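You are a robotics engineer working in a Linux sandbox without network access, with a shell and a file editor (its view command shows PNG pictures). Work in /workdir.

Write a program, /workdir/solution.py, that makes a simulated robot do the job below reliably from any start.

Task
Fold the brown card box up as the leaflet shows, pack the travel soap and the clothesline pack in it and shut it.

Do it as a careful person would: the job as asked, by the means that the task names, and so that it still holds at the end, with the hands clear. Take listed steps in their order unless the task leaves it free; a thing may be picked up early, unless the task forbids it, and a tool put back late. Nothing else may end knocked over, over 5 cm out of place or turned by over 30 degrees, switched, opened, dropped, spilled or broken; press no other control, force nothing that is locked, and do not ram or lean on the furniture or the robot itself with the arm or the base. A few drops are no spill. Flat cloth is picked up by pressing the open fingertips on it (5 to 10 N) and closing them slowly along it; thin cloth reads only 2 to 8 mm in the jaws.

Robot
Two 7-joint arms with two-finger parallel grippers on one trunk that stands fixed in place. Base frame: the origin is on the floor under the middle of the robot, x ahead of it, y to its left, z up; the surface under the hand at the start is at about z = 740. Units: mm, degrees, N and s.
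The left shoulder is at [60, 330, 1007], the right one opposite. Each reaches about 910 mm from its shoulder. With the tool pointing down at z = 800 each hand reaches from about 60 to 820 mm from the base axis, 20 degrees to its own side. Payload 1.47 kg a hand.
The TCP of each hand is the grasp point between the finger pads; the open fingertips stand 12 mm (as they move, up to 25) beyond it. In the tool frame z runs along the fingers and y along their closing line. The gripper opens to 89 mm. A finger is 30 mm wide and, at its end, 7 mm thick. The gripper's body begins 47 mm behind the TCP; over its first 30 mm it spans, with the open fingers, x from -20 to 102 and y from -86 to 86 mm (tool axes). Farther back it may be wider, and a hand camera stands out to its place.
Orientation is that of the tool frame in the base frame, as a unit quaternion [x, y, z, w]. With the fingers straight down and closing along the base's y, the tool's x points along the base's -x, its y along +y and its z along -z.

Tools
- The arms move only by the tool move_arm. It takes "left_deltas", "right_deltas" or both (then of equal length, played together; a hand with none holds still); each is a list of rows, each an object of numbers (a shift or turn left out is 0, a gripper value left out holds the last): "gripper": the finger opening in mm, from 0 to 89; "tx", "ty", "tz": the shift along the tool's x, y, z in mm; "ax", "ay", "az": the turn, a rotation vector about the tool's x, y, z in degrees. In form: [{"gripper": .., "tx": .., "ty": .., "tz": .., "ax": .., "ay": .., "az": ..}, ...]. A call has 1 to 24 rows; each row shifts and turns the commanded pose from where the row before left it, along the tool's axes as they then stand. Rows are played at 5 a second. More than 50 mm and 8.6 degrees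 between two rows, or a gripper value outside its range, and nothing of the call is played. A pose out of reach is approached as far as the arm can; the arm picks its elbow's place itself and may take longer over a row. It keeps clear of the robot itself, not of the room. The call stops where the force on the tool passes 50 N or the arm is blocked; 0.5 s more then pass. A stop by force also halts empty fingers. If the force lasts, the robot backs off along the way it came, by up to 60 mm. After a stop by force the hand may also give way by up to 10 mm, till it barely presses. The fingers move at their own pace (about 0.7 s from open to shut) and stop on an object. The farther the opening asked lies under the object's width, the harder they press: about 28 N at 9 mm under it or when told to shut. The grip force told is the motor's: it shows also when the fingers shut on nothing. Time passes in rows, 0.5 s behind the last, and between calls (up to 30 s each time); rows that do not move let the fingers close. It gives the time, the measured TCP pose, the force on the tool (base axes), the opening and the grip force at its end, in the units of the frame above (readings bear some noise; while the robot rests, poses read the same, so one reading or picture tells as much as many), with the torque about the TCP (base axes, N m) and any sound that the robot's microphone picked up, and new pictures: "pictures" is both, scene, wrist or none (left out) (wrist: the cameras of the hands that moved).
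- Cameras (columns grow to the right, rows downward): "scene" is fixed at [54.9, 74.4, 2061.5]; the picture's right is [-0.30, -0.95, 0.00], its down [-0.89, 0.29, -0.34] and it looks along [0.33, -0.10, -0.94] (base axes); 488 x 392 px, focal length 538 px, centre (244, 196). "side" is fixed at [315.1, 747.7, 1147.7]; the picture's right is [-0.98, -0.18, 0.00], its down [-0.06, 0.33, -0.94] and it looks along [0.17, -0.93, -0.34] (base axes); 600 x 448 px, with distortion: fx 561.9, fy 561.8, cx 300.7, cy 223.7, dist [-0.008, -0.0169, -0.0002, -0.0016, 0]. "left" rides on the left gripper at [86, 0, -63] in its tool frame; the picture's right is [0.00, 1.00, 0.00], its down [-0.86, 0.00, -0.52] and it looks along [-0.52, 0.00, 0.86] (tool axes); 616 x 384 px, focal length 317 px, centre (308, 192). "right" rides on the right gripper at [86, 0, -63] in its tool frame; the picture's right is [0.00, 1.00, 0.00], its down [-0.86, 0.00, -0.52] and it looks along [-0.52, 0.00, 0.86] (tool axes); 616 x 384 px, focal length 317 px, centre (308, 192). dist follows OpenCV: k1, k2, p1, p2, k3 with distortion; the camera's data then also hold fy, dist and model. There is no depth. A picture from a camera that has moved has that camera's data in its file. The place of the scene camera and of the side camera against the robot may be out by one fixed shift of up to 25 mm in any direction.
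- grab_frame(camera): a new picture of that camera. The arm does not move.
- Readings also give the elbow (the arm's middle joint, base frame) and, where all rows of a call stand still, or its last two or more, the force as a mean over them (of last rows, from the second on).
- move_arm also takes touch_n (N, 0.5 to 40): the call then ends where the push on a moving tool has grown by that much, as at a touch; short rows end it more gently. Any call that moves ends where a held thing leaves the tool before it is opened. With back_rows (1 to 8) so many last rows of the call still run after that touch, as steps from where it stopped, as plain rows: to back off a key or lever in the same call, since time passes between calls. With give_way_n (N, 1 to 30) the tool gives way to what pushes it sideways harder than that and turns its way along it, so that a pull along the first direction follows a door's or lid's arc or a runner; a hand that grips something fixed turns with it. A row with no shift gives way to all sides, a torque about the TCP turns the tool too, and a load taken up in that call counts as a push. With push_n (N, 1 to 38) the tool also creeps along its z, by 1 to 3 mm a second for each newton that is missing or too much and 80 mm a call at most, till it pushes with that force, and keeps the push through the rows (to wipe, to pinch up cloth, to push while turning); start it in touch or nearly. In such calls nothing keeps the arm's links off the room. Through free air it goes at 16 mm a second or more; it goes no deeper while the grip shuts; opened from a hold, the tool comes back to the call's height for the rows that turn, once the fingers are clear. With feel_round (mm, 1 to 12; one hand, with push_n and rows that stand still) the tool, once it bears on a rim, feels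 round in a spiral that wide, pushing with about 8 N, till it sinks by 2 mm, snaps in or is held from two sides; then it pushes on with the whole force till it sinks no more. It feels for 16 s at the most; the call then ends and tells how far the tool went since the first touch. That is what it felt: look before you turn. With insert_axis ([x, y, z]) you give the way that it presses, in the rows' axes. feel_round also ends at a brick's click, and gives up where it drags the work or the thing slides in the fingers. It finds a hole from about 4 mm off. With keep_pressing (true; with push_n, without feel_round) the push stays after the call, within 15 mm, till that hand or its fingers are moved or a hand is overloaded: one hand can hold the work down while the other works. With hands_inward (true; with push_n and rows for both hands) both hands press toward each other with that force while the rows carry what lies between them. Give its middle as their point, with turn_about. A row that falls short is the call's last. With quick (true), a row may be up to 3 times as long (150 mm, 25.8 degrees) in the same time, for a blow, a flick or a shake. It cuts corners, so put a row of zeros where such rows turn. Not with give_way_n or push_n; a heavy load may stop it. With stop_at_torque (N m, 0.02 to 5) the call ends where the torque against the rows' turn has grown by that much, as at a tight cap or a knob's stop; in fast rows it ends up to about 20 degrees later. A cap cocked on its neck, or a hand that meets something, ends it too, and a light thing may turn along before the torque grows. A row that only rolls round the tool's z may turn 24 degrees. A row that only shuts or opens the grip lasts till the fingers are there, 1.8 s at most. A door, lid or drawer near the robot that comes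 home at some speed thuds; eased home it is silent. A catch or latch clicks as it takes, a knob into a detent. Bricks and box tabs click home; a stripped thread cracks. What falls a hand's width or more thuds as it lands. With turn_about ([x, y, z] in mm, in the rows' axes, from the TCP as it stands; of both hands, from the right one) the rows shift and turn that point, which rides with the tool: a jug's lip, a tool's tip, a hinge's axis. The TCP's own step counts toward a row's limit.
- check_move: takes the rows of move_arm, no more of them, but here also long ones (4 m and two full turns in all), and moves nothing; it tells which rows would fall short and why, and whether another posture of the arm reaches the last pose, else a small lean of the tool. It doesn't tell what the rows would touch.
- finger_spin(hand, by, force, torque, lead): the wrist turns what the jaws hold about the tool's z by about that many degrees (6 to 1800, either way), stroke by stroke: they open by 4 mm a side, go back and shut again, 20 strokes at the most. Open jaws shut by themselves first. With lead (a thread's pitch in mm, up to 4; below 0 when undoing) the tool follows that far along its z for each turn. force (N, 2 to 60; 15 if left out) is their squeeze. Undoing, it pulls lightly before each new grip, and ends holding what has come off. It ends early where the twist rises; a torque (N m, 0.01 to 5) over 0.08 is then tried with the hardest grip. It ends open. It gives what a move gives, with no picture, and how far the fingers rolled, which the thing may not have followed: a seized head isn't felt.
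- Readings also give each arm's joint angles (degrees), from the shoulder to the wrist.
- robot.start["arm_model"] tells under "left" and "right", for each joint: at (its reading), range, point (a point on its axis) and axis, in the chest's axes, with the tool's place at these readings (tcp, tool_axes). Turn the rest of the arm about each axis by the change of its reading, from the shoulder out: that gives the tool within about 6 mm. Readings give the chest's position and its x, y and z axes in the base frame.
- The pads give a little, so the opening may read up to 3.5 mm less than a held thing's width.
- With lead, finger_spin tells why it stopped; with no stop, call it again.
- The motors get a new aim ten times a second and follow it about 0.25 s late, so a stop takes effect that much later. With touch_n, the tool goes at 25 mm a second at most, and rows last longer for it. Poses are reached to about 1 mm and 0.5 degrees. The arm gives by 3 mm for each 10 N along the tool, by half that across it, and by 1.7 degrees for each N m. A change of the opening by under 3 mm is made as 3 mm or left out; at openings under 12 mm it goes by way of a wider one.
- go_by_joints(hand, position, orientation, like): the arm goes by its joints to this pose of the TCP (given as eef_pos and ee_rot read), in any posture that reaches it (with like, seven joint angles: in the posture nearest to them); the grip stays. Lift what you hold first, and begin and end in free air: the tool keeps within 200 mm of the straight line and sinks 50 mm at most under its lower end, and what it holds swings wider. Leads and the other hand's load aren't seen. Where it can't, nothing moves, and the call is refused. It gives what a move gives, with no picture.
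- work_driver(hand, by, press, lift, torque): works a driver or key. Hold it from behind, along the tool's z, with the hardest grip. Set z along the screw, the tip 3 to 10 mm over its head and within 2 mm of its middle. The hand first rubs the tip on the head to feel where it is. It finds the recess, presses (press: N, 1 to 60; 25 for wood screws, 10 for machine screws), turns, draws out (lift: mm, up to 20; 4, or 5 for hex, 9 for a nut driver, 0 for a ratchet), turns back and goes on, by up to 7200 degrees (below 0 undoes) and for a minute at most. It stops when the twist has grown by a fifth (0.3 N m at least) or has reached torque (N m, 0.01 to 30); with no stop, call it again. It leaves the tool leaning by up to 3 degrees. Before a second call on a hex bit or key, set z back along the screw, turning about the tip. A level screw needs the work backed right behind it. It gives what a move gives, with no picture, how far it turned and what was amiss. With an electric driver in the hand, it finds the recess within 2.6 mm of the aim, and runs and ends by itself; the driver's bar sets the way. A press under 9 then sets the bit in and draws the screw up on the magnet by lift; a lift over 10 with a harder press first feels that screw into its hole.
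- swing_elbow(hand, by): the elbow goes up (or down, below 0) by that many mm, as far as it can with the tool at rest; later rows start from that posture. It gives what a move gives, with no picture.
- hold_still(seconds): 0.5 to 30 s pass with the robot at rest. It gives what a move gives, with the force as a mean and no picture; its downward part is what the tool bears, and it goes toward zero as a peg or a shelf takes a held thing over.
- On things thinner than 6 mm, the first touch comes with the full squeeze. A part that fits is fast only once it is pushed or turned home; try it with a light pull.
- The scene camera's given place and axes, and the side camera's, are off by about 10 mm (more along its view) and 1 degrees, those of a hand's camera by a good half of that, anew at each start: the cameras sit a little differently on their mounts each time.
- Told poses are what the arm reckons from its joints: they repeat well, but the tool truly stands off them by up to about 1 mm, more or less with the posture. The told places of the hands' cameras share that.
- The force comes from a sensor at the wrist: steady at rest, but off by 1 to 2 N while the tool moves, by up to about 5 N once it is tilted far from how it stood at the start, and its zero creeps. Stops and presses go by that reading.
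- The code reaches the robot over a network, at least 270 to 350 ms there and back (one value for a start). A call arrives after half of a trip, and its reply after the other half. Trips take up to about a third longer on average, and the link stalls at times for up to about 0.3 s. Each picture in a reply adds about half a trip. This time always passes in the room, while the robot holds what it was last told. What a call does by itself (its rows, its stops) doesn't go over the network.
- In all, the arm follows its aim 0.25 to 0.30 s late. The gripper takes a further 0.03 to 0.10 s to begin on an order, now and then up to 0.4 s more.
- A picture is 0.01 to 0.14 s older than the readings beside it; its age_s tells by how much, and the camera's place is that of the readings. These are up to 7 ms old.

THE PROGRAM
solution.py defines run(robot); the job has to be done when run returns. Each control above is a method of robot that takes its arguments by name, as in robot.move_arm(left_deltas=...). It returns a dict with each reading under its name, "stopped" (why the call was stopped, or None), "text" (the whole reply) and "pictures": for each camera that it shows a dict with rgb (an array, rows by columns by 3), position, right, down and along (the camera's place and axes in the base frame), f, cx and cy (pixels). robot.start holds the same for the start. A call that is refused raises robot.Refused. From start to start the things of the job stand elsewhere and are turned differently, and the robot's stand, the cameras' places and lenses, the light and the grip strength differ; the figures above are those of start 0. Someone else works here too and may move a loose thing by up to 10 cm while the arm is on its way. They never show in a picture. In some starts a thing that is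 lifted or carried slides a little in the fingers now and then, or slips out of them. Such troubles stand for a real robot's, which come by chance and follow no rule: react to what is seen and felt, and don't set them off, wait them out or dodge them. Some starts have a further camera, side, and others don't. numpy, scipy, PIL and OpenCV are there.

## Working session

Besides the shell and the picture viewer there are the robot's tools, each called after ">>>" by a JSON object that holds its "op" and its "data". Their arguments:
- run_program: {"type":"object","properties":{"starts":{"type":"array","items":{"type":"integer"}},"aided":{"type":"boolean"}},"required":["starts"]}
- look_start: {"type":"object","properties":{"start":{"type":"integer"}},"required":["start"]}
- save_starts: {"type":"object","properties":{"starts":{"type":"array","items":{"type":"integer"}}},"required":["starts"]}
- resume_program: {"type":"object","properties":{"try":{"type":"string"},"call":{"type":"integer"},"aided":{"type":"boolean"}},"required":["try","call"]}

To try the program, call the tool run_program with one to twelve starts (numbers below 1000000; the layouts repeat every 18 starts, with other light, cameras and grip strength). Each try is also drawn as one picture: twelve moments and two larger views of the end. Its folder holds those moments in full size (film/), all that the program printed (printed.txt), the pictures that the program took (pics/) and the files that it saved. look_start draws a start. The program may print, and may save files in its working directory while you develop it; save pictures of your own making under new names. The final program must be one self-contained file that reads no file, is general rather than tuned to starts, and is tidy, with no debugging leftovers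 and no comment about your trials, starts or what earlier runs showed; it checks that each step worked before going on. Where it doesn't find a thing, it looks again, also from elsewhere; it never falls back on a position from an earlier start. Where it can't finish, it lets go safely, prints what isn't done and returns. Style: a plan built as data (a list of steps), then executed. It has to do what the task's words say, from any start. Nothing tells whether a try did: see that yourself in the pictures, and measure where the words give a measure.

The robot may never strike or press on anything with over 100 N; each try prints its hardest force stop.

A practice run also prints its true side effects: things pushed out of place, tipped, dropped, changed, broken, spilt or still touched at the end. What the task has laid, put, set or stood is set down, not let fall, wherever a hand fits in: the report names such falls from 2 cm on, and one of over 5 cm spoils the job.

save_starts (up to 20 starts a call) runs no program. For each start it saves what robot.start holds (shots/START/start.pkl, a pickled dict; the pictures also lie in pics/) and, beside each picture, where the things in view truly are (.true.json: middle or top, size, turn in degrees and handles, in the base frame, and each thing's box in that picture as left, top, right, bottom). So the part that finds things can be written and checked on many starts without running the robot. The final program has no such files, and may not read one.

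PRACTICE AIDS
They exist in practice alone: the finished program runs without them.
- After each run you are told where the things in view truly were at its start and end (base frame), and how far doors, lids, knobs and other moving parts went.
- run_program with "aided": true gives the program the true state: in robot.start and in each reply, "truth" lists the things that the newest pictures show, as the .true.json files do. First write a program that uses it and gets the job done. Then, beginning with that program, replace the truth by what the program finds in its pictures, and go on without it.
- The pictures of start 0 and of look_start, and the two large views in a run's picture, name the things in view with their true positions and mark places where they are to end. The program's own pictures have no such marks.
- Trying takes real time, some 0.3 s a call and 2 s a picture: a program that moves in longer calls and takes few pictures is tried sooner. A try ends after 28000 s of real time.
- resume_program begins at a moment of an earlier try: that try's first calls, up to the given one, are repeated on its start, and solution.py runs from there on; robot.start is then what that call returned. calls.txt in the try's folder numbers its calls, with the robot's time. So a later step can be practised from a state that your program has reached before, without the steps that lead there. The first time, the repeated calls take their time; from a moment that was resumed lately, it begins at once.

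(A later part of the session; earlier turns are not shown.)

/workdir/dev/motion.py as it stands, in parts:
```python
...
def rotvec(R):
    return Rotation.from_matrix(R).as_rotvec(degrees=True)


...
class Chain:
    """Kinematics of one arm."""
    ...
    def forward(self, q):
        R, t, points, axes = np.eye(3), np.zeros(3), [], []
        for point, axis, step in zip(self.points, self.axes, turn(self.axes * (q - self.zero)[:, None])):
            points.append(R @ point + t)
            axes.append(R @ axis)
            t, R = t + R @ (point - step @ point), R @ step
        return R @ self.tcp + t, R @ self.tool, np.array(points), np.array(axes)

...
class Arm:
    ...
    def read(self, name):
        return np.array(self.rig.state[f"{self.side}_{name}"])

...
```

```bash
cd /workdir; cat dev/fold.py; cat dev/harness.py; cat dev/t1.py; cat dev/build.sh; cat dev/last.sh
```

```text
# ---------------------------------------------------------------- the box
# Box frame: origin on the table under the middle of the floor, y towards the lid, z up.

CARD = 3.0
HALF_X, HALF_Y, WALL = 81.5, 86.5, 58.0
EAR_Y = 83.3
SPRING = 19.0       # degrees that a crease springs back
HOLD = 34.0         # newtons with which one hand holds the box down


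def drag(rig, box, goal, spots, height=130):
    """Both hands press on the card and slide it over the table from one place to another."""
    hands = list(zip((rig.left, rig.right), spots, (-Y, Y)))
    for arm, spot, camera in hands:
        arm.use(box)
        arm.travel(vec(*spot, 14), aim(-Z, camera), height, grip=0)
        arm.tare()
    shift, yaw = box.local(goal.origin), wrap(goal.yaw - box.yaw)
    count = int(np.ceil(max(np.linalg.norm(shift) / 8, abs(yaw) / 2, 1)))
    moves = [(0, 6), (0, 1), (0, -4), (0, -4)] + [(i / count, -4) for i in range(count + 1)] + [(1, -4), (1, 0), (1, 5), (1, 20)]
    rig.together(*[[(turn(Z * yaw * part) @ vec(*spot, z) + shift * part, turn(Z * yaw * part) @ aim(-Z, camera))
                    for part, z in moves[:-3]] for _, spot, camera in hands])
    log('dragged', rig.left); log('dragged', rig.right)
    rig.together(*[[(turn(Z * yaw * part) @ vec(*spot, z) + shift * part, turn(Z * yaw * part) @ aim(-Z, camera))
                    for part, z in moves[-3:]] for _, spot, camera in hands])
    for arm, _, _ in hands:
        arm.shift(Z * (height - 20))


def hold_down(arm, box, spot, side, tilt=20, camera=None, height=130):
    """Sets the shut fingers on the box's floor, the hand leaning to one side, and presses."""
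    axes = aim(lean(side, tilt), side if camera is None else camera)
    corner = X * np.sign(-axes[2, 0]) * 12
    arm.use(box, fingertips() + corner)
    arm.travel(vec(*spot, 14), axes, height, grip=0)
    arm.tare()
    arm.go(vec(*spot, 0), step=4)
    arm.press(14)
    brace(arm, np.zeros(3))


def brace(arm, against):
    """Presses with the full force, and sideways against a push that is to come."""
    for _ in range(3):
        force = arm.force()
        drag = force * (1, 1, 0) * HOLD / max(force[2], 8) + against
        if force[2] > HOLD - 6 and np.linalg.norm(drag) < 2:
            return
        arm.press(HOLD, drag * 1.3 * ARM_GIVE)
        log('brace', arm)
    if arm.force()[2] < HOLD / 2:
        raise Failed("the box is not held down")


def let_go(arm, height=130):
    arm.ease()
    log('let go', arm)
    arm.go(arm.aimed() * (1, 1, 0) + Z * height)


class Crease:
    """A level crease, and the panels beyond it as they turn up."""

    def __init__(self, at, out, lengths):
        self.at, self.out, self.lengths = vec(*at, CARD / 2), out, np.atleast_1d(lengths)

    def ray(self, angle):
        return self.out * cos(angle) + Z * sin(angle)

    def edge(self, angles, short=0.0):
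        """The last panel's edge, or a place short of it, with the creases at these angles."""
        totals = np.cumsum(angles)
        return self.at + sum(n * self.ray(a) for n, a in zip(self.lengths, totals)) - short * self.ray(totals[-1])

    def back(self, angles, short):
        """A place on the last panel's outer face."""
        return self.edge(angles, short) + CARD / 2 * self.ray(np.sum(angles) - 90)


def flank(out, camera, thick=TIP_THICK):
    """The lower edge of the shut fingers' flank that faces the box."""
    return fingertips() + Y * np.sign(-out @ aim(-Z, camera)[:, 1]) * thick


def between(shapes, step):
    """Crease angles in small steps through a list of shapes."""
    shapes = np.array(shapes, float).reshape(len(shapes), -1)
    return [a + (b - a) * part for a, b in zip(shapes, shapes[1:])
            for part in np.linspace(0, 1, int(np.ceil(np.abs(b - a).sum() / step)) + 1)[1:]]


def sprung(angles):
    """The angles at which creases come to rest after they have been bent so far."""
    return np.maximum(0.57 * (np.asarray(angles, float) - 13.5), 0)


def stroke(arm, crease, camera, shapes, push):
    """Pushes a finger's flank against a panel's edge and takes the edge up through these shapes by friction.

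    Gives the last shape at which the edge was felt."""
    out, foot = crease.out, crease.edge(shapes[0]) * (1, 1, 0)
    catch = crease.edge(shapes[0]) - foot
    foot += out * (FINGER_THICK - TIP_THICK) * (catch[2] > TIP_LENGTH - 2)
    arm.go(foot + out * 16 + Z * 8, aim(lean(out, -3), camera))
    arm.tare()
    arm.settle(foot + out * 16 + Z * 8, tries=1)
    depth = push * ARM_GIVE
    arm.follow([(foot + out * 12 - Z * 5, None)] * 2 + [(foot - out * depth - Z * 5, None)], step=4)
    log('in', arm)
    offset = foot + out * np.clip((arm.at() - foot) @ out, -5, 5) - crease.edge(shapes[0])
    for last, shape in zip(shapes, shapes[1:]):
        arm.follow([(crease.edge(s, depth) + offset, None) for s in between([last, shape], 4)])
        felt = arm.force() @ crease.ray(shape.sum())
        log(f'arc {shape} N={felt:.1f}', arm)
        if np.linalg.norm(arm.force()) < 2:
            return last
        depth -= np.clip((felt - push) * ARM_GIVE, -2, 3) * (shape.sum() < 40)
    return shapes[-1]


def lift_edge(arm, crease, camera, shapes, push=11.5):
    """Takes a flat panel up by its edge. A stroke that slips leaves the edge raised for the next one."""
    shapes = np.array(shapes, float).reshape(len(shapes), -1)
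    rest = np.zeros(shapes.shape[1])
    clear = crease.edge(rest) + crease.out * 22
    arm.use(arm.frame, flank(crease.out, camera))
    arm.travel(clear + Z * 25, aim(-Z, camera), 130, grip=0)
    for _ in range(5):
        first = rest + 4 * shapes[0] / shapes[0].sum()
        felt = stroke(arm, crease, camera, [rest, first] + [s for s in shapes if s.sum() > first.sum() + 3], push)
        if felt.sum() == shapes[-1].sum():
            return
        rest = np.maximum(rest, sprung(felt))
        arm.go(clear * (1, 1, 0) + Z * arm.aimed()[2], step=8)
        log('off', arm)
    raise Failed("a panel could not be lifted off the table")


def fold_panel(arm, crease, camera, slide, over, seconds):
    """Folds a flat panel so far over that it springs back to stand upright."""
    lift_edge(arm, crease, camera, [12, 22, 34, 47, 60])
    arc = [(crease.back(a, 7) + slide, None) for a in [[90]] + between([90, over], 10)]
    arm.follow([(crease.back([75], 9), aim(-Z, camera)), (crease.back([90], 7), None)] + arc, step=8)
    log('over', arm)
    arm.rig.do("hold_still", seconds=seconds)
    arm.follow(arc[-2::-1] + [(crease.back([90], 7) + slide + crease.out * 30, None)], step=8)
    log('back', arm)


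def fold_side(rig, box, sx):
    brace(rig.left, X * sx * 5)
    rig.right.use(box)
    fold_panel(rig.right, Crease((sx * HALF_X, 45), X * sx, WALL), Y, Y * 0, 148, 15)


def fold_ear(arm, box, sx, sy, over=152, seconds=5):
    hinge = vec(sx * HALF_X, sy * EAR_Y, 0)

    def place(angle, gap=0.0):
        along, normal = vec(-sx * sin(angle), sy * cos(angle), 0), vec(sx * cos(angle), sy * sin(angle), 0)
        corner = vec(sx * FINGER_THICK * np.clip((90 - angle) / 12, -1, 1), sy * FINGER_WIDTH / 2 * np.clip(angle / 12, 0, 1), 0)
        reach = np.interp(angle, [0, 12, 78, 102, 130], [38, 34, 50, 32, 44])
        return hinge + along * reach + normal * (CARD / 2 + gap) + corner + Z * np.interp(angle, [70, 110], [20, 10])

    arm.use(box)
    arm.travel(place(0, 20), aim(lean(Y * sy, 12), Y * sy), 90, grip=0)
    arm.tare()
    arm.follow([(place(a), None) for a in np.linspace(0, over, 16)], step=12)
    log('ear', arm)
    arm.rig.do("hold_still", seconds=seconds)
    arm.follow([(place(a) * (1, 1, 0) + Z * 10, None) for a in np.linspace(over, 65, 10)[1:]], step=12)
    arm.go(arm.aimed() * (1, 1, 0) + Z * 90)
    log('ear off', arm)


def seat_ear(arm, box, sx, sy):
    """Presses a folded ear down on the floor, which draws its side upright."""
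    arm.use(box)
    arm.travel(vec(sx * 52, sy * (EAR_Y + 2), 85), aim(-Z, Y * sy), 90, grip=0)
    arm.tare()
    arm.go(vec(sx * 48, sy * (EAR_Y + 2), 55), step=5)
    log('seat', arm)
    arm.go(vec(sx * 52, sy * (EAR_Y + 2), 90), step=6)
    log('seat off', arm)


FRONT = (57.9, 6.8, 56.8)


def roll_front(rig, box):
    arm, camera = rig.left, -X
    crease = Crease((0, -HALF_Y), -Y, FRONT)
    brace(rig.right, -Y * 5)
    arm.use(box)
    lift_edge(arm, crease, camera, [(0, 7, 5), (0, 14, 10), (0, 25, 11), (0, 37, 11), (0, 50, 11)])
    mark(rig, 'front curled')


def park(arm, box, place, camera):
    arm.use(box)
    arm.travel(vec(*place), aim(-Z, camera), place[2])

import pickle
np.set_printoptions(precision=1, suppress=True, linewidth=220)
TRUTH = {}
SHORT = {'right side': 'R', 'left side': 'L', 'right back ear': 'rb', 'left back ear': 'lb', 'right front ear': 'rf', 'left front ear': 'lf',
         'front wall': 'F', 'wall top': 'T', 'inner wall': 'I', 'back wall': 'B', 'lid': 'D', 'right lid wing': 'rw', 'left lid wing': 'lw', 'lid flap': 'fl'}
WATCH = []
FRESH = set()
def take_truth(r):
    t = r.get('truth')
    if t:
        if isinstance(t, dict): t = t.get('things', t)
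        FRESH.clear()
        for x in t:
            n = x['name'].replace('brown card box ', ''); n = SHORT.get(n, n); TRUTH[n] = x; FRESH.add(n)
_do = Rig.do
NCALL = [0]
def do(self, call, **a):
    r = _do(self, call, **a); take_truth(r); NCALL[0] += 1
    for ln in r['text'].split('\n'):
        if not any(ln.startswith(k) for k in ('time_s', 'left_', 'right_', 'chest', 'taken', 'pictures', 'right joints', 'left joints')) and 'as was asked' not in ln:
            print('   >>', ln[:200])
    return r
Rig.do = do
def true_box():
    b = TRUTH['brown card box']; c = vec(*b['centre'][:2], 740)
    ps = [(vec(*TRUTH[n]['pivot'][:2]) - c[:2], a) for n, a in (('R', 0), ('L', 180), ('F', -90), ('B', 90)) if n in FRESH]
    return Frame(c, b['yaw'])
def angles():
    b = TRUTH.get('brown card box')
    if not b: return ''
    return ' '.join(f"{n}{'=' if n in FRESH else '~'}{TRUTH[n]['now']:.0f}" for n in WATCH if n in TRUTH) + f" box {b['centre'][0]:.0f},{b['centre'][1]:.0f},{b['yaw']:.0f}" + (f" tilt {b['tilt']}" if b['tilt'] else '')
def log(tag, arm=None):
    if arm is None: print(tag, angles())
    else: print(tag, arm.side[0], 'at', arm.at(), 'd', arm.aimed() - arm.at(), 'F', arm.force(), angles())
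DATA = []
_play = Arm.play
def play(self, rows, **o):
    r = _play(self, rows, **o)
    if not o:
        p, R = self.pose()
        DATA.append(dict(side=self.side, q=self.read('joint angles'), cp=self.p.copy(), cR=self.R.copy(), p=p, R=R, F=self.read('wrist_force'), T=self.read('wrist_torque'), zero=self.zero.copy(), w=self.read('width')))
        pickle.dump(DATA, open('data.pkl', 'wb'))
    return r
Arm.play = play
def watch(*n): WATCH[:] = n
def begin(robot):
    if 'arm_model' not in robot.start: robot.start.update(MODEL)
    take_truth(robot.start)
    return Rig(robot)
def mark(rig, tag):
    print('##', tag, 'call', NCALL[0], 'qL', rig.left.read('joint angles').round(), 'qR', rig.right.read('joint angles').round())
MODEL = {'arm_model': {'left': {'at': [27.33, -6.13, 2.08, 111.83, 0.2, 74.25, -150.71], 'range': [[-175.0, 175.0], [-116.0, 118.0], [-175.0, 175.0], [-3.0, 181.0], [-175.0, 175.0], [-95.0, 178.0], [-175.0, 175.0]], 'point': [[60.0, 330.0, 0.0], [60.0, 330.0, 0.0], [32.2, 344.4, 291.3], [77.7, 318.7, 296.9], [383.2, 146.6, 278.8], [383.2, 146.6, 278.8], [449.6, 109.4, 181.9]], 'axis': [[0.0, 0.0, -1.0], [0.4591, 0.8884, 0.0], [0.0948, -0.049, -0.9943], [0.4909, 0.8712, 0.0039], [-0.8392, 0.4717, 0.2707], [0.4901, 0.8717, 0.0005], [-0.0008, -0.0001, 1.0]], 'slides': [False, False, False, False, False, False, False], 'tcp': [449.7, 109.4, 32.1], 'tool_axes': [[-1.0, 0.001, -0.0008], [0.001, 1.0, 0.0001], [0.0008, 0.0001, -1.0]]}, 'right': {'at': [81.63, -27.59, -49.72, 124.11, -21.36, 75.61, -139.17], 'range': [[-175.0, 175.0], [-116.0, 118.0], [-175.0, 175.0], [-3.0, 181.0], [-175.0, 175.0], [-95.0, 178.0], [-175.0, 175.0]], 'point': [[60.0, -330.0, 0.0], [60.0, -330.0, 0.0], [40.2, -464.3, 259.7], [84.2, -440.3, 275.4], [367.0, -232.7, 260.0], [367.0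, -232.7, 260.0], [424.4, -182.9, 162.9]], 'axis': [[0.0, 0.0, 1.0], [-0.9893, 0.1456, 0.0], [-0.0674, -0.4583, 0.8863], [-0.5411, 0.7631, 0.3534], [0.7319, 0.6343, -0.2491], [-0.6548, 0.7558, 0.0007], [-0.0009, 0.0001, -1.0]], 'slides': [False, False, False, False, False, False, False], 'tcp': [424.2, -182.9, 13.1], 'tool_axes': [[-1.0, -0.0013, 0.0009], [-0.0013, 1.0, 0.0001], [-0.0009, 0.0001, -1.0]]}}, 'chest position': [-0.1, -0.1, 1007.2], 'chest axes': [[1.0, -0.0004, 0.0], [0.0004, 1.0, 0.0], [0.0, 0.0, 1.0]]}
def run(robot):
    rig = begin(robot); L, R = rig.left, rig.right
    box = true_box(); tray = TRUTH['blue goods tray']['centre']
    goal = Frame((np.clip(490, tray[0] - 10, tray[0] + 55), min(-150, tray[1] - 320), 740), 180)
    print('goal', goal.origin)
    drag(rig, box, goal, [(0, -175), (0, 170)])
    park(R, goal, (60, 250, 200), Y)
    rig.do('grab_frame', camera='scene'); log('after drag'); box = true_box()
    hold_down(L, box, (0, -30), -Y, 25)
    watch('R', 'L')
    fold_side(rig, box, 1); mark(rig, 'side1')
    fold_side(rig, true_box(), -1); mark(rig, 'side2')
    watch('R', 'L', 'rb', 'lb', 'rf', 'lf')
    fold_ear(R, true_box(), -1, 1)
    fold_ear(R, true_box(), 1, 1)
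    let_go(L)
    park(L, box, (0, -160, 150), -Y)
    rig.do('grab_frame', camera='scene')
    hold_down(R, true_box(), (0, 40), Y)
    fold_ear(L, true_box(), -1, -1)
    fold_ear(L, true_box(), 1, -1)
    seat_ear(L, true_box(), 1, -1)
    seat_ear(L, true_box(), -1, -1); mark(rig, 'ears')
    watch('R', 'L', 'rf', 'lf', 'F', 'T', 'I')
    roll_front(rig, true_box())
#!/bin/bash
cd /workdir; cat dev/motion.py $( [ -f dev/vision.py ] && echo dev/vision.py ) dev/fold.py dev/harness.py "$@" > solution.py; python3 -m py_compile solution.py
#!/bin/bash
cd /workdir; d=$(ls -d runs/* | tail -1); echo $d; cut -c1-${2:-170} $d/printed.txt | head -${1:-40}
```

View /workdir/start0/pics/000_scene.png

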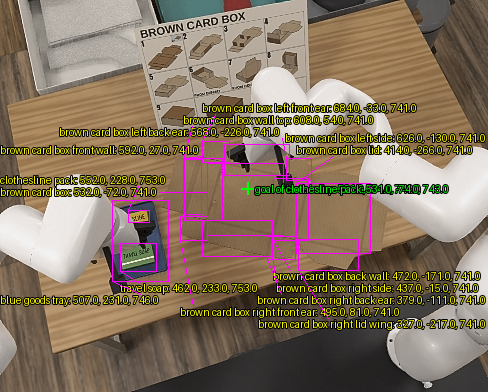

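```bash
cd /workdir; ls view | head -50; ls runs/020_start16 runs/019_start14; cat runs/019_start14/printed.txt | cut -c1-190 | head -90; nproc; free -g
```

```text
a.png
b.png
scenes0.png
scenes1.png
runs/019_start14:
calls.txt
film
film.png
pics
printed.txt
solution.py

runs/020_start16:
calls.txt
data.pkl
film
film.png
pics
printed.txt
solution.py
brace l at [ -1.  -29.6   3.7] d [0. 0. 0.] F [-1.5  2.7 31.8]  box 524,-154,172
brace l at [ -1.  -29.5   3.6] d [0. 0. 0.] F [ 2.  -1.8 34.2]  box 524,-154,172
brace l at [ -1.  -29.5   3.6] d [0. 0. 0.] F [ 0.5  0.5 34.3]  box 524,-154,172
brace l at [ -0.9 -29.5   3.7] d [0. 0. 0.] F [-7.2  2.6 32.3] R=0 L=0 box 524,-154,172
brace l at [ -1.  -29.5   3.6] d [0. 0. 0.] F [-1.2 -2.  34.2] R=0 L=0 box 524,-154,172
brace l at [ -0.9 -29.5   3.6] d [0. 0. 0.] F [-8.2  2.  33.2] R=0 L=0 box 524,-154,172
in r at [137.5  44.3  -1.3] d [-5.5  0.7 -1.7] F [12.4 -1.6 10.2] R=-0 L=0 box 524,-154,172
arc [4.] N=10.3 r at [136.8  45.3   0.7] d [-6.8 -0.3  2.8] F [10.4 -3.4 -0.4] R=2 L=0 box 524,-154,172
arc [12.] N=11.3 r at [135.6  46.1   6.5] d [-7.4 -1.1  3.8] F [11.7 -2.7 -0.7] R=8 L=0 box 525,-154,172
arc [22.] N=11.2 r at [133.4  46.3  14.8] d [-7.9 -1.3  3.8] F [12.4 -1.4 -0.9] R=16 L=0 box 525,-154,172
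arc [34.] N=12.5 r at [128.9  46.2  25.2] d [-8.5 -1.2  2.4] F [13.3 -1.6  2.5] R=27 L=0 box 525,-154,173
arc [47.] N=14.5 r at [121.4  46.2  35.6] d [-7.7 -1.2  1. ] F [14.4  0.9  6.4] R=40 L=0 box 525,-154,173
arc [60.] N=18.0 r at [109.8  46.2  45.7] d [-5.3 -1.2 -2.4] F [13.7  2.4 12.9] R=56 L=0 box 525,-154,173
over r at [39.4 44.9 32.7] d [-0.4  0.1 -2.9] F [4.6 0.6 7.7] R=140 L=0 box 525,-154,173
back r at [113.6  45.5  51.7] d [-0.6 -0.5  0.8] F [0.1 0.1 0. ] R=84 L=0 box 525,-154,173
## side1 call 28 qL [43. 42. -4. 96. 45. 33. 86.] qR [ 27.  -3.  -4. 149.  -0.  35. 122.]
brace l at [ -1.2 -29.6   3.5] d [0. 0. 0.] F [10.5 -6.4 35.8] R=84 L=0 box 525,-154,173
brace l at [ -1.2 -29.6   3.6] d [0. 0. 0.] F [ 1.1  2.3 33.5] R=84 L=0 box 525,-154,173
brace l at [ -1.2 -29.6   3.5] d [0. 0. 0.] F [ 6.2 -0.9 34.5] R=84 L=0 box 525,-154,173
in r at [-135.8   43.4    0.9] d [ 3.7  1.6 -3.9] F [-3.6 -0.   6. ] R=84 L=-0 box 525,-154,173
arc [4.] N=-0.3 r at [-129.1   44.     3.6] d [ 0.9  1.  -0.1] F [ 0.3 -0.1  0.4] R=84 L=-0 box 525,-154,173
off r at [-162.2   43.6    3.6] d [ 0.7  1.4 -0.1] F [0.8 0.1 0.1] R=84 L=0 box 525,-154,173
in r at [-137.3   43.7   -0.6] d [ 5.3  1.3 -2.4] F [-9.3 -1.5 -0.4] R=84 L=1 box 525,-154,173
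arc [4.] N=11.2 r at [-136.2   44.1    7. ] d [ 6.5  0.9 -3.5] F [-11.2  -1.3  -0.1] R=84 L=8 box 525,-154,173
arc [12.] N=10.9 r at [-134.9   44.    13. ] d [ 6.4  1.  -2.5] F [-11.3  -1.6  -0.5] R=84 L=14 box 525,-154,173
arc [22.] N=10.0 r at [-131.2   44.1   22.2] d [ 5.6  0.9 -3.5] F [-10.7  -0.7   0.1] R=84 L=24 box 525,-154,173
arc [34.] N=9.4 r at [-126.    44.3   31.5] d [ 6.1  0.7 -4.1] F [-9.7 -0.6  2.5] R=84 L=35 box 525,-154,173
arc [47.] N=9.8 r at [-118.3   44.2   40.6] d [ 6.5  0.8 -5.8] F [-9.1 -0.3  4.9] R=84 L=47 box 525,-154,172
arc [60.] N=8.7 r at [-109.4   44.    47.6] d [ 6.3  1.  -6.4] F [-7.7  0.3  5.6] R=84 L=58 box 525,-154,172
over r at [-42.7  43.9  34.3] d [ 3.6  1.1 -4.5] F [-3.8 -0.5  6.1] R=84 L=137 box 525,-154,172
back r at [-113.6   44.2   53.4] d [ 0.6  0.8 -0.9] F [ 0.4 -0.1  0.3] R=84 L=83 box 525,-154,172
## side2 call 51 qL [43. 42. -4. 95. 44. 36. 87.] qR [ 21.  33. -11.  97.   8.  50. 103.]
ear r at [-46.9  60.5  10.2] d [ 0.3 -0.3 -0.2] F [0.4 1.  0.2] R=84 L=79 rb=-1 lb=145 rf=-1 lf=-1 box 525,-154,172
ear off r at [-55.8 122.9  90.5] d [ 0.1 -0.5 -0.5] F [ 0.1  0.4 -0.9] R=84 L=74 rb=-1 lb=84 rf=-1 lf=-1 box 525,-154,172
ear r at [46.7 58.7 11.3] d [-0.2  1.5 -1.3] F [0.1 0.8 1.3] R=78 L=74 rb=146 lb=84 rf=-1 lf=-1 box 526,-154,173
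ear off r at [ 55.9 121.6  90.7] d [-0.2  0.8 -0.7] F [-0.5  0.3  0.1] R=70 L=74 rb=85 lb=84 rf=-1 lf=-1 box 526,-154,173
let go l at [ -1.  -29.4  13.2] d [0. 0. 0.] F [0.5 0.4 0. ] R=70 L=74 rb=85 lb=84 rf=-1 lf=-1 box 526,-154,173
brace r at [-0.6 40.7  2.1] d [0. 0. 0.] F [ 0.3  1.7 33. ] R=70 L=74 rb=85 lb=84 rf=-1 lf=-1 box 527,-154,173
ear l at [-47.2 -59.5  10.2] d [ 0.7 -0.6 -0.2] F [0.5 0.3 1.8] R=70 L=77 rb=85 lb=84 rf=-1 lf=145 box 527,-153,173
ear off l at [ -55.5 -121.9   90.3] d [-0.3 -0.6 -0.3] F [ 0.2 -0.2  0.4] R=70 L=73 rb=85 lb=84 rf=-1 lf=85 box 527,-153,173
ear l at [ 46.8 -59.6  10.6] d [-0.3 -0.5 -0.6] F [-0.5 -0.6  1.6] R=80 L=73 rb=85 lb=84 rf=146 lf=85 box 527,-153,173
ear off l at [  55.2 -121.6   90.9] d [ 0.6 -0.9 -0.9] F [-0.1 -0.2  0.4] R=75 L=73 rb=85 lb=84 rf=86 lf=85 box 527,-153,173
## ears call 88 qL [ 56.  25. -19. 105.  10.  52. 116.] qR [ 20.  20.  -8. 130.  46.  29.  70.]
brace r at [-1.  40.6  2. ] d [0. 0. 0.] F [ 0.8  4.4 35.2] R=75 L=73 rf=86 lf=85 F=0 T=-0 I=-0 box 527,-153,173
in l at [  -6.3 -206.2    9.5] d [  6.3   5.7 -12.5] F [-3.2 -7.2 10.8] R=75 L=73 rf=86 lf=85 F=0 T=-0 I=-0 box 527,-153,173
arc [0.  2.3 1.7] N=-1.1 l at [   0.6 -198.5    4.9] d [-0.6 -0.1 -1.2] F [-2.8  0.8 -5.5] R=75 L=73 rf=86 lf=85 F=0 T=-0 I=-0 box 527,-153,173
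arc [0. 7. 5.] N=-2.1 l at [   1.1 -196.1   10.9] d [-1.1  0.4 -0.2] F [-2.1  0.7 -6.7] R=75 L=73 rf=86 lf=85 F=0 T=-0 I=-0 box 527,-153,173
arc [ 0. 14. 10.] N=-3.4 l at [   0.8 -190.5   20.2] d [-0.8 -0.2 -0.1] F [-2.   0.6 -7. ] R=75 L=73 rf=86 lf=85 F=0 T=-0 I=-0 box 527,-153,173
arc [ 0. 25. 11.] N=-4.5 l at [   0.5 -183.7   28.5] d [-0.5 -0.1 -0.2] F [-2.1  0.7 -6.7] R=75 L=73 rf=86 lf=85 F=0 T=-0 I=-0 box 527,-153,173
arc [ 0. 37. 11.] N=-5.4 l at [   0.5 -175.9   35.6] d [-0.5  0.2 -0.8] F [-1.9  0.4 -6.9] R=75 L=73 rf=86 lf=85 F=0 T=-0 I=-0 box 527,-153,173
arc [ 0. 50. 11.] N=-6.4 l at [   0.9 -167.4   41.8] d [-0.9  0.3 -0.5] F [-1.7  0.9 -6.8] R=75 L=73 rf=86 lf=85 F=0 T=-0 I=-0 box 527,-153,173
## front curled call 101 qL [ 42.  33. -10.  99.   4.  50.  24.] qR [ 21.  20.  -8. 130.  46.  29.  70.]
2
               total        used        free      shared  buff/cache   available
Mem:               3           0           3           0           0           3
Swap:              0           0           0
```

```bash
cd /workdir; cat dev/rect.py; python3 -c "
from PIL import Image
for n in ['a','b']:
    print(Image.open(f'view/{n}.png').size)
"; cat runs/019_start14/calls.txt | tail -30 | cut -c1-150; cat shots/14/pics/*scene.true.json | head -c 5000
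```

```text
import numpy as np, cv2, pickle, sys
sys.path.insert(0,'dev')
from lib0 import *
def project(p, X):
    d = X - p['position']
    z = d@p['along']
    return np.stack([p['cx']+p['f']*(d@p['right'])/z, p['cy']+p['f']*(d@p['down'])/z], -1)
def rectify(p, c, B, xr, yr, s, z=743):
    xs = np.arange(xr[0], xr[1], 1/s); ys = np.arange(yr[0], yr[1], 1/s)
    X, Y = np.meshgrid(xs, ys, indexing='ij')
    P = V(c[0], c[1], z) + X[..., None]*B[:, 0] + Y[..., None]*B[:, 1]
    uv = project(p, P).astype(np.float32)-0.5
    return cv2.remap(p['rgb'][:, :, ::-1].copy(), uv[..., 0], uv[..., 1], cv2.INTER_CUBIC), uv
(1560, 810)
(1848, 768)
72 184.0 s move_arm
73 186.2 s move_arm
74 187.8 s move_arm
75 190.1 s move_arm
76 192.3 s move_arm
77 194.8 s move_arm
78 196.3 s move_arm
79 201.3 s move_arm
80 207.2 s hold_still
81 209.8 s move_arm
82 211.2 s move_arm
83 213.1 s move_arm
84 215.1 s move_arm
85 220.2 s move_arm
86 226.1 s hold_still
87 228.7 s move_arm
88 230.1 s move_arm
89 232.4 s move_arm
90 233.5 s move_arm
91 236.8 s move_arm
92 238.3 s move_arm
93 239.4 s move_arm
94 240.5 s move_arm
95 243.0 s move_arm
96 244.0 s move_arm
97 245.3 s move_arm
98 246.8 s move_arm
99 248.2 s move_arm
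100 249.6 s move_arm
101 251.3 s move_arm
{"time_s": 0.0, "things": [{"name": "brown card box", "centre": [523.0, -153.0, 741.0], "size": [163.0, 173.0, 3.0], "yaw": 172.0, "tilt": 0, "foot_top_z": [740.0, 743.0], "box": [167, 207, 281, 315]}, {"name": "travel soap", "centre": [465.0, 140.0, 753.0], "size": [80.0, 50.0, 17.0], "yaw": -90.0, "tilt": 0, "foot_top_z": [745.0, 762.0], "box": [359, 241, 405, 276]}, {"name": "brown card box inside", "top": [523.0, -155.0, 743.0], "size": [136.0, 136.0], "yaw": 172.0}, {"name": "clothesline pack", "centre": [555.0, 140.0, 753.0], "size": [90.0, 45.0, 17.0], "yaw": -90.0, "tilt": 0, "foot_top_z": [745.0, 762.0], "box": [351, 288, 404, 323]}, {"name": "blue goods tray", "centre": [510.0, 140.0, 746.0], "size": [130.0, 190.0, 12.0], "yaw": -90.0, "tilt": 0, "foot_top_z": [740.0, 752.0], "box": [338, 229, 418, 340]}, {"name": "brown card box right side", "centre": [414.0, -138.0, 741.0], "moves": "turns", "axis": [0.14, 0.99, 0.0], "pivot": [443.0, -142.0, 741.0], "now": -0.0, "shut_open": [90.0, 0.0], "box": [200, 183, 289, 234]}, {"name": "brown card box right back ear", "centre": [398.0, -249.0, 741.0], "handles": [[399.0, -272.0, 741.0]], "moves": "turns", "axis": [-0.99, 0.14, 0.0], "pivot": [401.0, -220.0, 741.0], "now": 0.0, "shut_open": [90.0, 0.0], "box": [174, 178, 210, 206]}, {"name": "brown card box back wall", "centre": [507.0, -268.0, 741.0], "moves": "turns", "axis": [-0.99, 0.14, 0.0], "pivot": [511.0, -239.0, 741.0], "now": -0.0, "shut_open": [90.0, 0.0], "box": [138, 198, 199, 283]}, {"name": "brown card box right front ear", "centre": [430.0, -26.0, 741.0], "handles": [[437.0, -5.0, 741.0]], "moves": "turns", "axis": [0.99, -0.14, 0.0], "pivot": [425.0, -55.0, 741.0], "now": -0.0, "shut_open": [90.0, 0.0], "box":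 [280, 210, 316, 243]}, {"name": "brown card box right lid wing", "centre": [392.0, -367.0, 741.0], "handles": [[371.0, -378.0, 741.0]], "moves": "turns", "axis": [0.14, 0.99, 0.0], "pivot": [415.0, -367.0, 741.0], "now": 0.0, "shut_open": [90.0, 0.0], "box": [102, 159, 169, 199]}, {"name": "brown card box inner wall", "centre": [548.0, 25.0, 741.0], "handles": [[551.0, 45.0, 741.0]], "moves": "turns", "axis": [0.99, -0.14, 0.0], "pivot": [544.0, -3.0, 741.0], "now": -0.0, "shut_open": [90.0, 0.0], "box": [288, 247, 340, 334]}, {"name": "brown card box front wall", "centre": [539.0, -39.0, 741.0], "moves": "turns", "axis": [0.99, -0.14, 0.0], "pivot": [535.0, -68.0, 741.0], "now": -0.0, "shut_open": [90.0, 0.0], "box": [253, 235, 310, 326]}, {"name": "brown card box lid", "centre": [492.0, -377.0, 741.0], "moves": "turns", "axis": [-0.99, 0.14, 0.0], "pivot": [503.0, -296.0, 741.0], "now": 0.0, "shut_open": [90.0, 0.0], "box": [63, 175, 171, 271]}, {"name": "brown card box wall top", "centre": [544.0, -7.0, 741.0], "moves": "turns", "axis": [0.99, -0.14, 0.0], "pivot": [543.0, -10.0, 741.0], "now": -0.0, "shut_open": [90.0, 0.0], "box": [284, 246, 312, 325]}, {"name": "brown card box left side", "centre": [633.0, -169.0, 741.0], "moves": "turns", "axis": [-0.14, -0.99, 0.0], "pivot": [604.0, -165.0, 741.0], "now": -0.0, "shut_open": [90.0, 0.0], "box": [155, 283, 252, 345]}, {"name": "brown card box left back ear", "centre": [617.0, -280.0, 741.0], "handles": [[602.0, -301.0, 741.0]], "moves": "turns", "axis": [-0.99, 0.14, 0.0], "pivot": [622.0, -251.0, 741.0], "now": 0.0, "shut_open": [90.0, 0.0], "box": [129, 274, 167, 311]}]}
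```

View /workdir/runs/019_start14/film.png

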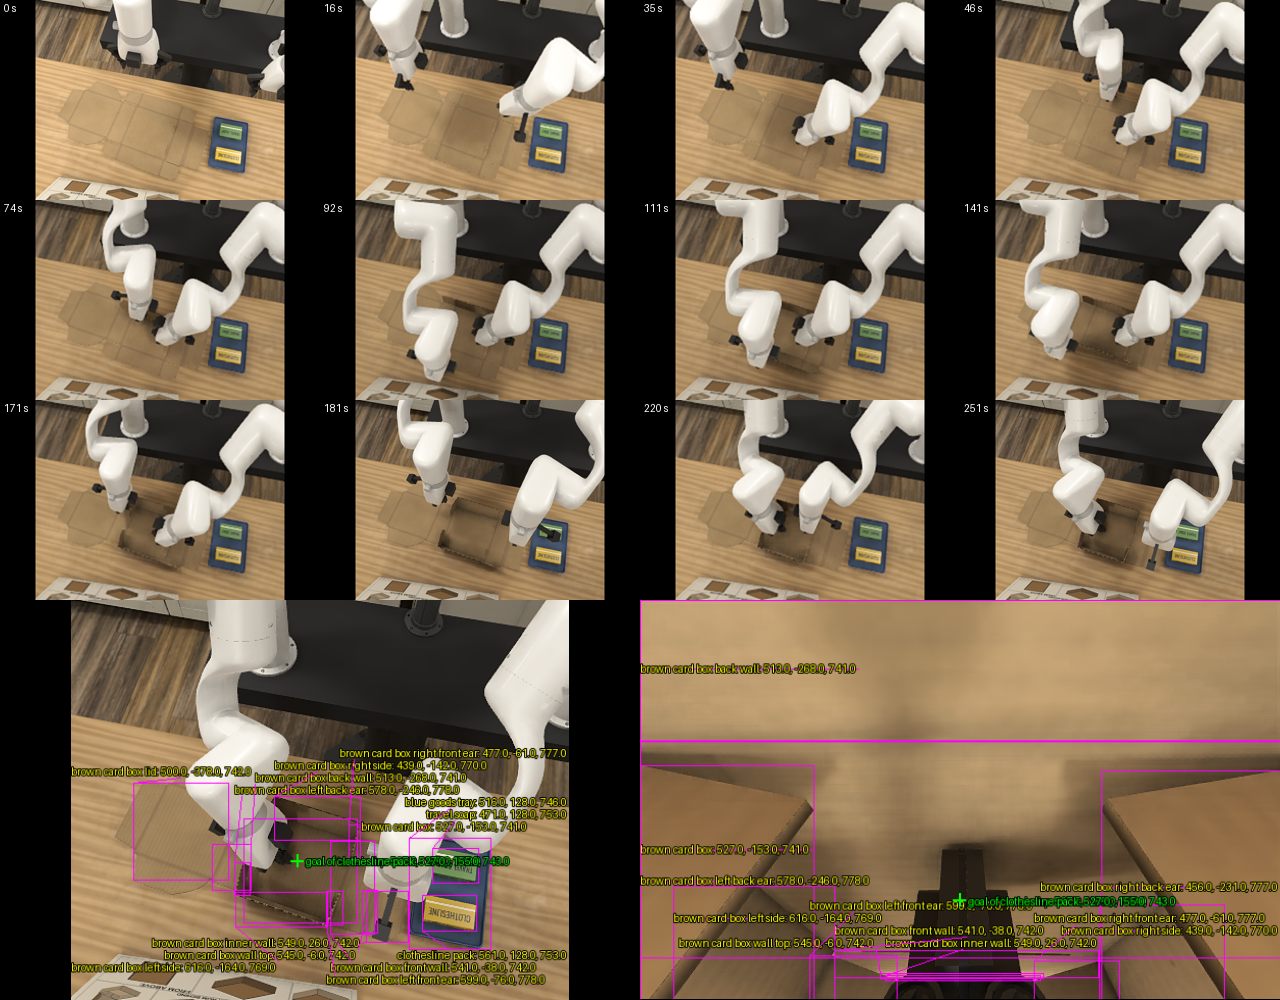

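```bash
cd /workdir; cat > dev/fitc.py <<'EOF'
import sys, pickle, numpy as np
exec(open('dev/motion.py').read())
np.set_printoptions(precision=2, suppress=True, linewidth=200)
st = pickle.load(open('shots/16/start.pkl','rb'))
rows=[]
for f in sys.argv[1:]:
    rows += pickle.load(open(f,'rb'))
ch = {s: Chain(st, s) for s in ('left','right')}
A=[];b=[]
for d in rows:
    at, tool, pts, axes = ch[d['side']].forward(d['q'])
    J = np.vstack([np.cross(axes, at-pts).T/1000, axes.T])
    W = np.r_[d['F'], d['T']]
    tau = J.T@W
    disp = np.r_[(d['p']-d['cp']), np.radians(rotvec(d['R']@d['cR'].T))*200]
    M = J*tau*np.r_[1000,1000,1000,200,200,200][:,None]
    print(d['side'][0], 'F', d['F'], 'T', d['T'], 'disp', disp[:3], np.degrees(disp[3:]/200))
    A.append(M); b.append(disp)
A=np.vstack(A); b=np.concatenate(b)
from scipy.optimize import nnls
c,_=nnls(A,b); print('stiffness', 1/np.maximum(c,1e-9)); r=(A@c-b).reshape(-1,6); print(r.std(0), b.reshape(-1,6).std(0))
EOF
python3 dev/fitc.py runs/020_start16/data.pkl; cut -c1-200 runs/020_start16/printed.txt | head -40
```

```text
l F [-0.4  0.3  0.1] T [-0.04 -0.06  0.  ] disp [ 1.22 -0.09  1.54] [ 0.03 -0.25  0.32]
l F [-0.4  0.1  0. ] T [-0.02 -0.07  0.  ] disp [-1.08  0.01 -1.26] [-0.06  0.1  -0.1 ]
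r F [ 0.2  0.1 -0.1] T [-0.01  0.03  0.  ] disp [-0.48 -0.01 -1.36] [ 0.1   0.06 -0.26]
r F [ 0.2  0.  -0.1] T [ 0.02  0.02 -0.01] disp [0.22 0.39 0.44] [-0.1  -0.06 -0.  ]
l F [ 0.3  0.  -0.3] T [0.   0.04 0.  ] disp [-0.8   1.    0.54] [-0.16  0.16 -0.4 ]
r F [-0.2  0.   0.2] T [ 0.01 -0.04 -0.01] disp [0.2  0.5  0.84] [-0.08 -0.08  0.32]
r F [ 0.  -0.2 -0.3] T [ 0.04 -0.01 -0.01] disp [-0.1   0.5  -0.46] [0. 0. 0.]
r F [-0.4 -0.2 -0.2] T [ 0.04 -0.05 -0.01] disp [-0.6   0.7  -0.76] [ 0.08 -0.08  0.32]
r F [0.2 0.  0. ] T [ 0.    0.03 -0.01] disp [ 0.7  -0.3   0.64] [-0.16  0.   -0.16]
l F [-0.8  0.5  1.3] T [ 0.02 -0.1   0.09] disp [ 1.25 -0.15 -0.45] [-0.19 -0.15  0.3 ]
l F [-0.9  0.   0.8] T [ 0.05 -0.11  0.09] disp [-0.55  0.65 -0.05] [-0.01 -0.02  0.19]
l F [-2.1  1.2  7.2] T [ 0.09 -0.03  0.08] disp [0.35 0.55 4.25] [-0.01 -0.17  0.22]
r F [ 0.2  0.  -0.1] T [0.   0.04 0.  ] disp [1.53 0.04 0.24] [ 0.16 -0.01 -0.13]
r F [-0.1  0.2  0.3] T [-0.02 -0.02 -0.02] disp [-0.27 -0.06  0.44] [ 0.01  0.32 -0.13]
r F [ 0.1  0.2 -0.1] T [-0.02  0.01 -0.01] disp [-1.14  0.24  0.21] [ 0.14 -0.    0.02]
r F [-0.1  0.   0. ] T [ 0.   -0.01  0.  ] disp [-0.27 -0.05 -0.48] [ 0.14 -0.    0.02]
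r F [-14.5   1.4  18. ] T [ 0.02  0.29 -0.03] disp [-5.86  1.48  4.91] [0.01 0.65 0.27]
r F [-8.8  3.5 -0.3] T [ 0.08  0.18 -0.03] disp [-6.43  1.28 -2.82] [0.01 0.81 0.35]
r F [-9.9  2.9 -0.7] T [ 0.05  0.25 -0.01] disp [-7.24 -0.05 -3.27] [-0.07  0.9   0.27]
r F [-11.4   1.3  -0.9] T [ 0.06  0.3  -0.02] disp [-8.64 -0.5  -4.42] [-0.06  1.22  0.19]
r F [ 0.1  0.1 -0.1] T [-0.01  0.01 -0.02] disp [-0.82  0.07 -0.25] [ 0.14 -0.    0.02]
r F [ 0.2  0.1 -0.1] T [ 0.    0.03 -0.01] disp [-0.65  0.43 -0.75] [ 0.06 -0.08  0.03]
r F [ 0.1 -0.1 -0.1] T [ 0.02  0.01 -0.01] disp [-0.54  0.56 -0.99] [0.06 0.08 0.03]
r F [ 0.1  0.  -0.1] T [-0.01  0.01 -0.01] disp [-0.52 -0.05 -0.19] [ 0.14 -0.    0.02]
r F [-11.1   1.2  18.1] T [-0.04  0.21 -0.03] disp [-3.56  1.5   4.81] [0.15 0.32 0.19]
r F [-9.3  4.2  0.1] T [0.1  0.21 0.03] disp [-6.12  1.28 -3.06] [0.01 0.81 0.35]
r F [-9.5  2.7 -0.3] T [0.11 0.2  0.03] disp [-6.83  0.3  -3.34] [-0.06  0.89  0.36]
r F [-11.1   2.5  -0.8] T [0.04 0.26 0.04] disp [-8.33 -0.34 -4.17] [-0.13  1.14  0.44]
r F [-13.5  -0.8   0.1] T [0.02 0.35 0.03] disp [-9.59 -1.17 -4.58] [-0.38  1.39  0.2 ]
stiffness [1.00e+09 5.81e+02 2.76e+02 1.08e+03 8.07e+01 2.00e+02 3.73e+01]
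[0.76 0.56 1.26 0.5  0.44 0.55] [3.36 0.6  2.4  0.42 1.62 0.72]
goal [ 497. -150.  740.]
dragged l at [  72.2 -122.6    3.1] d [ 4.6  3.1 -7.1] F [-5.  -3.3 10.5]  box 506,-145,175
dragged r at [-58.2 194.6   2.6] d [ 0.2  3.5 -6.6] F [ 6.2 -1.2 14.5]  box 506,-145,175
after drag  box 505,-146,176
brace l at [ -1.1 -30.1   3.9] d [0. 0. 0.] F [-2.7  3.4 32.6]  box 506,-147,176
brace l at [ -1.1 -30.1   3.9] d [0. 0. 0.] F [ 4.2 -2.6 34.8]  box 506,-147,176
brace l at [ -1.1 -30.1   3.9] d [0. 0. 0.] F [-3.4  2.7 32.4]  box 506,-147,176
brace l at [ -1.  -30.1   3.9] d [0. 0. 0.] F [-3.5  0.5 34. ] R=0 L=0 box 506,-147,176
in r at [138.3  43.9  -0.2] d [-6.2  1.1 -4.8] F [14.6 -0.2 18.1] R=-0 L=0 box 506,-147,176
arc [4.] N=9.1 r at [137.5  44.2   0.6] d [-6.8  0.8  2.9] F [ 9.1 -2.7 -0.2] R=1 L=0 box 506,-147,176
arc [12.] N=9.8 r at [135.7  45.6   6.8] d [-7.6 -0.6  3.4] F [10.2 -2.  -0.6] R=7 L=0 box 506,-147,176
arc [22.] N=10.4 r at [133.7  46.1  13.4] d [-9.1 -1.1  4.5] F [11.5 -0.3 -0.8] R=14 L=0 box 507,-147,176
arc [34.] N=-0.0 r at [120.2  44.9  26.1] d [-0.8  0.1  0.3] F [-0.   0.1  0. ] R=0 L=0 box 508,-147,177
off r at [162.1  44.6  25.6] d [-0.6  0.4  0.7] F [-0.1  0.1  0. ] R=0 L=0 box 508,-147,177
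in r at [135.6  43.7  -0.2] d [-3.8  1.3 -4.8] F [11.3 -0.5 18.2] R=0 L=0 box 508,-147,177
arc [8.8] N=9.6 r at [134.3  44.1  -0.3] d [-6.5  0.9  3.1] F [ 9.7 -3.6  0.2] R=0 L=0 box 508,-147,177
arc [12.] N=9.5 r at [133.3  45.2   1.9] d [-7.2 -0.2  3.4] F [ 9.8 -2.1 -0.2] R=2 L=0 box 509,-147,178
arc [22.] N=10.3 r at [131.1  46.    8.8] d [-8.8 -1.   4.3] F [11.4 -1.8 -0.7] R=9 L=0 box 509,-147,178
arc [34.] N=11.3 r at [127.   47.   16.8] d [-10.1  -2.    4.7] F [13.5  1.6  0.2] R=17 L=0 box 511,-147,179
   >> stops so far: 1, the hardest at 50 N
   >> stopped in row 4 (left hand): the force on the tool passed its limit at 50 N (the readings are from after the stop); the commanded pose is now the measured one
Traceback (most recent call last):
  File "solution.py", line 537, in run
    fold_side(rig, box, 1); mark(rig, 'side1')
    ~~~~~~~~~^^^^^^^^^^^^^
  File "solution.py", line 425, in fold_side
    fold_panel(rig.right, Crease((sx * HALF_X, 45), X * sx, WALL), Y, Y * 0, 148, 15)
    ~~~~~~~~~~^^^^^^^^^^^^^^^^^^^^^^^^^^^^^^^^^^^^^^^^^^^^^^^^^^^^^^^^^^^^^^^^^^^^^^^
  File "solution.py", line 413, in fold_panel
    lift_edge(arm, crease, camera, [12, 22, 34, 47, 60])
    ~~~~~~~~~^^^^^^^^^^^^^^^^^^^^^^^^^^^^^^^^^^^^^^^^^^^
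  File "solution.py", line 402, in lift_edge
    felt = stroke(arm, crease, camera, [rest, first] + [s for s in shapes if s.sum() > first.sum() + 3], push)
  File "solution.py", line 384, in stroke
    arm.follow([(crease.edge(s, depth) + offset, None) for s in between([last, shape], 4)])
    ~~~~~~~~~~^^^^^^^^^^^^^^^^^^^^^^^^^^^^^^^^^^^^^^^^^^^^^^^^^^^^^^^^^^^^^^^^^^^^^^^^^^^^^
```

```bash
cd /workdir; cat >> dev/fitc.py <<'EOF'
for k in ([600,600,600,600,250,150,50],[600,600,600,600,250,250,50],[1000,600,600,1000,250,200,50]):
    c=1/np.array(k,float); r=(A@c-b).reshape(-1,6); print(k, r.std(0))
c=1/np.array([600,600,600,600,250,150,50],float); r=(A@c).reshape(-1,6)
for d,pr,ac in zip(rows,r,b.reshape(-1,6)):
    if np.linalg.norm(d['F'])>3: print(d['F'], pr, ac)
EOF
python3 dev/fitc.py runs/020_start16/data.pkl | tail -16
```

```text
r F [-13.5  -0.8   0.1] T [0.02 0.35 0.03] disp [-9.59 -1.17 -4.58] [-0.38  1.39  0.2 ]
stiffness [1.00e+09 5.81e+02 2.76e+02 1.08e+03 8.07e+01 2.00e+02 3.73e+01]
[0.76 0.56 1.26 0.5  0.44 0.55] [3.36 0.6  2.4  0.42 1.62 0.72]
[600, 600, 600, 600, 250, 150, 50] [1.23 0.73 1.41 0.79 0.86 0.61]
[600, 600, 600, 600, 250, 250, 50] [0.87 0.63 1.31 0.61 0.48 0.61]
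[1000, 600, 600, 1000, 250, 200, 50] [0.79 0.54 1.27 0.58 0.43 0.57]
[-2.1  1.2  7.2] [ 1.51 -2.34  5.01 -1.54 -0.91  0.19] [ 0.35  0.55  4.25 -0.04 -0.61  0.77]
[-14.5   1.4  18. ] [-5.7   0.75 -0.49 -1.1   2.82  1.42] [-5.86  1.48  4.91  0.02  2.27  0.94]
[-8.8  3.5 -0.3] [-7.77 -0.37 -3.47 -1.56  4.08  1.27] [-6.43  1.28 -2.82  0.05  2.83  1.23]
[-9.9  2.9 -0.7] [-9.18 -0.96 -4.33 -1.92  4.99  1.34] [-7.24 -0.05 -3.27 -0.23  3.13  0.95]
[-11.4   1.3  -0.9] [-10.96  -2.01  -5.41  -2.4    6.21   1.12] [-8.64 -0.5  -4.42 -0.2   4.25  0.68]
[-11.1   1.2  18.1] [-2.4   1.47  1.09 -0.37  0.97  1.06] [-3.56  1.5   4.81  0.54  1.11  0.65]
[-9.3  4.2  0.1] [-8.04  0.05 -3.49 -1.54  4.14  1.77] [-6.12  1.28 -3.06  0.05  2.83  1.23]
[-9.5  2.7 -0.3] [-8.64 -0.75 -3.98 -1.76  4.63  1.52] [-6.83  0.3  -3.34 -0.22  3.12  1.24]
[-11.1   2.5  -0.8] [-10.49  -1.26  -5.01  -2.18   5.76   1.64] [-8.33 -0.34 -4.17 -0.47  3.99  1.52]
[-13.5  -0.8   0.1] [-12.94  -3.1   -6.45  -2.92   7.53   1.2 ] [-9.59 -1.17 -4.58 -1.31  4.85  0.71]
```

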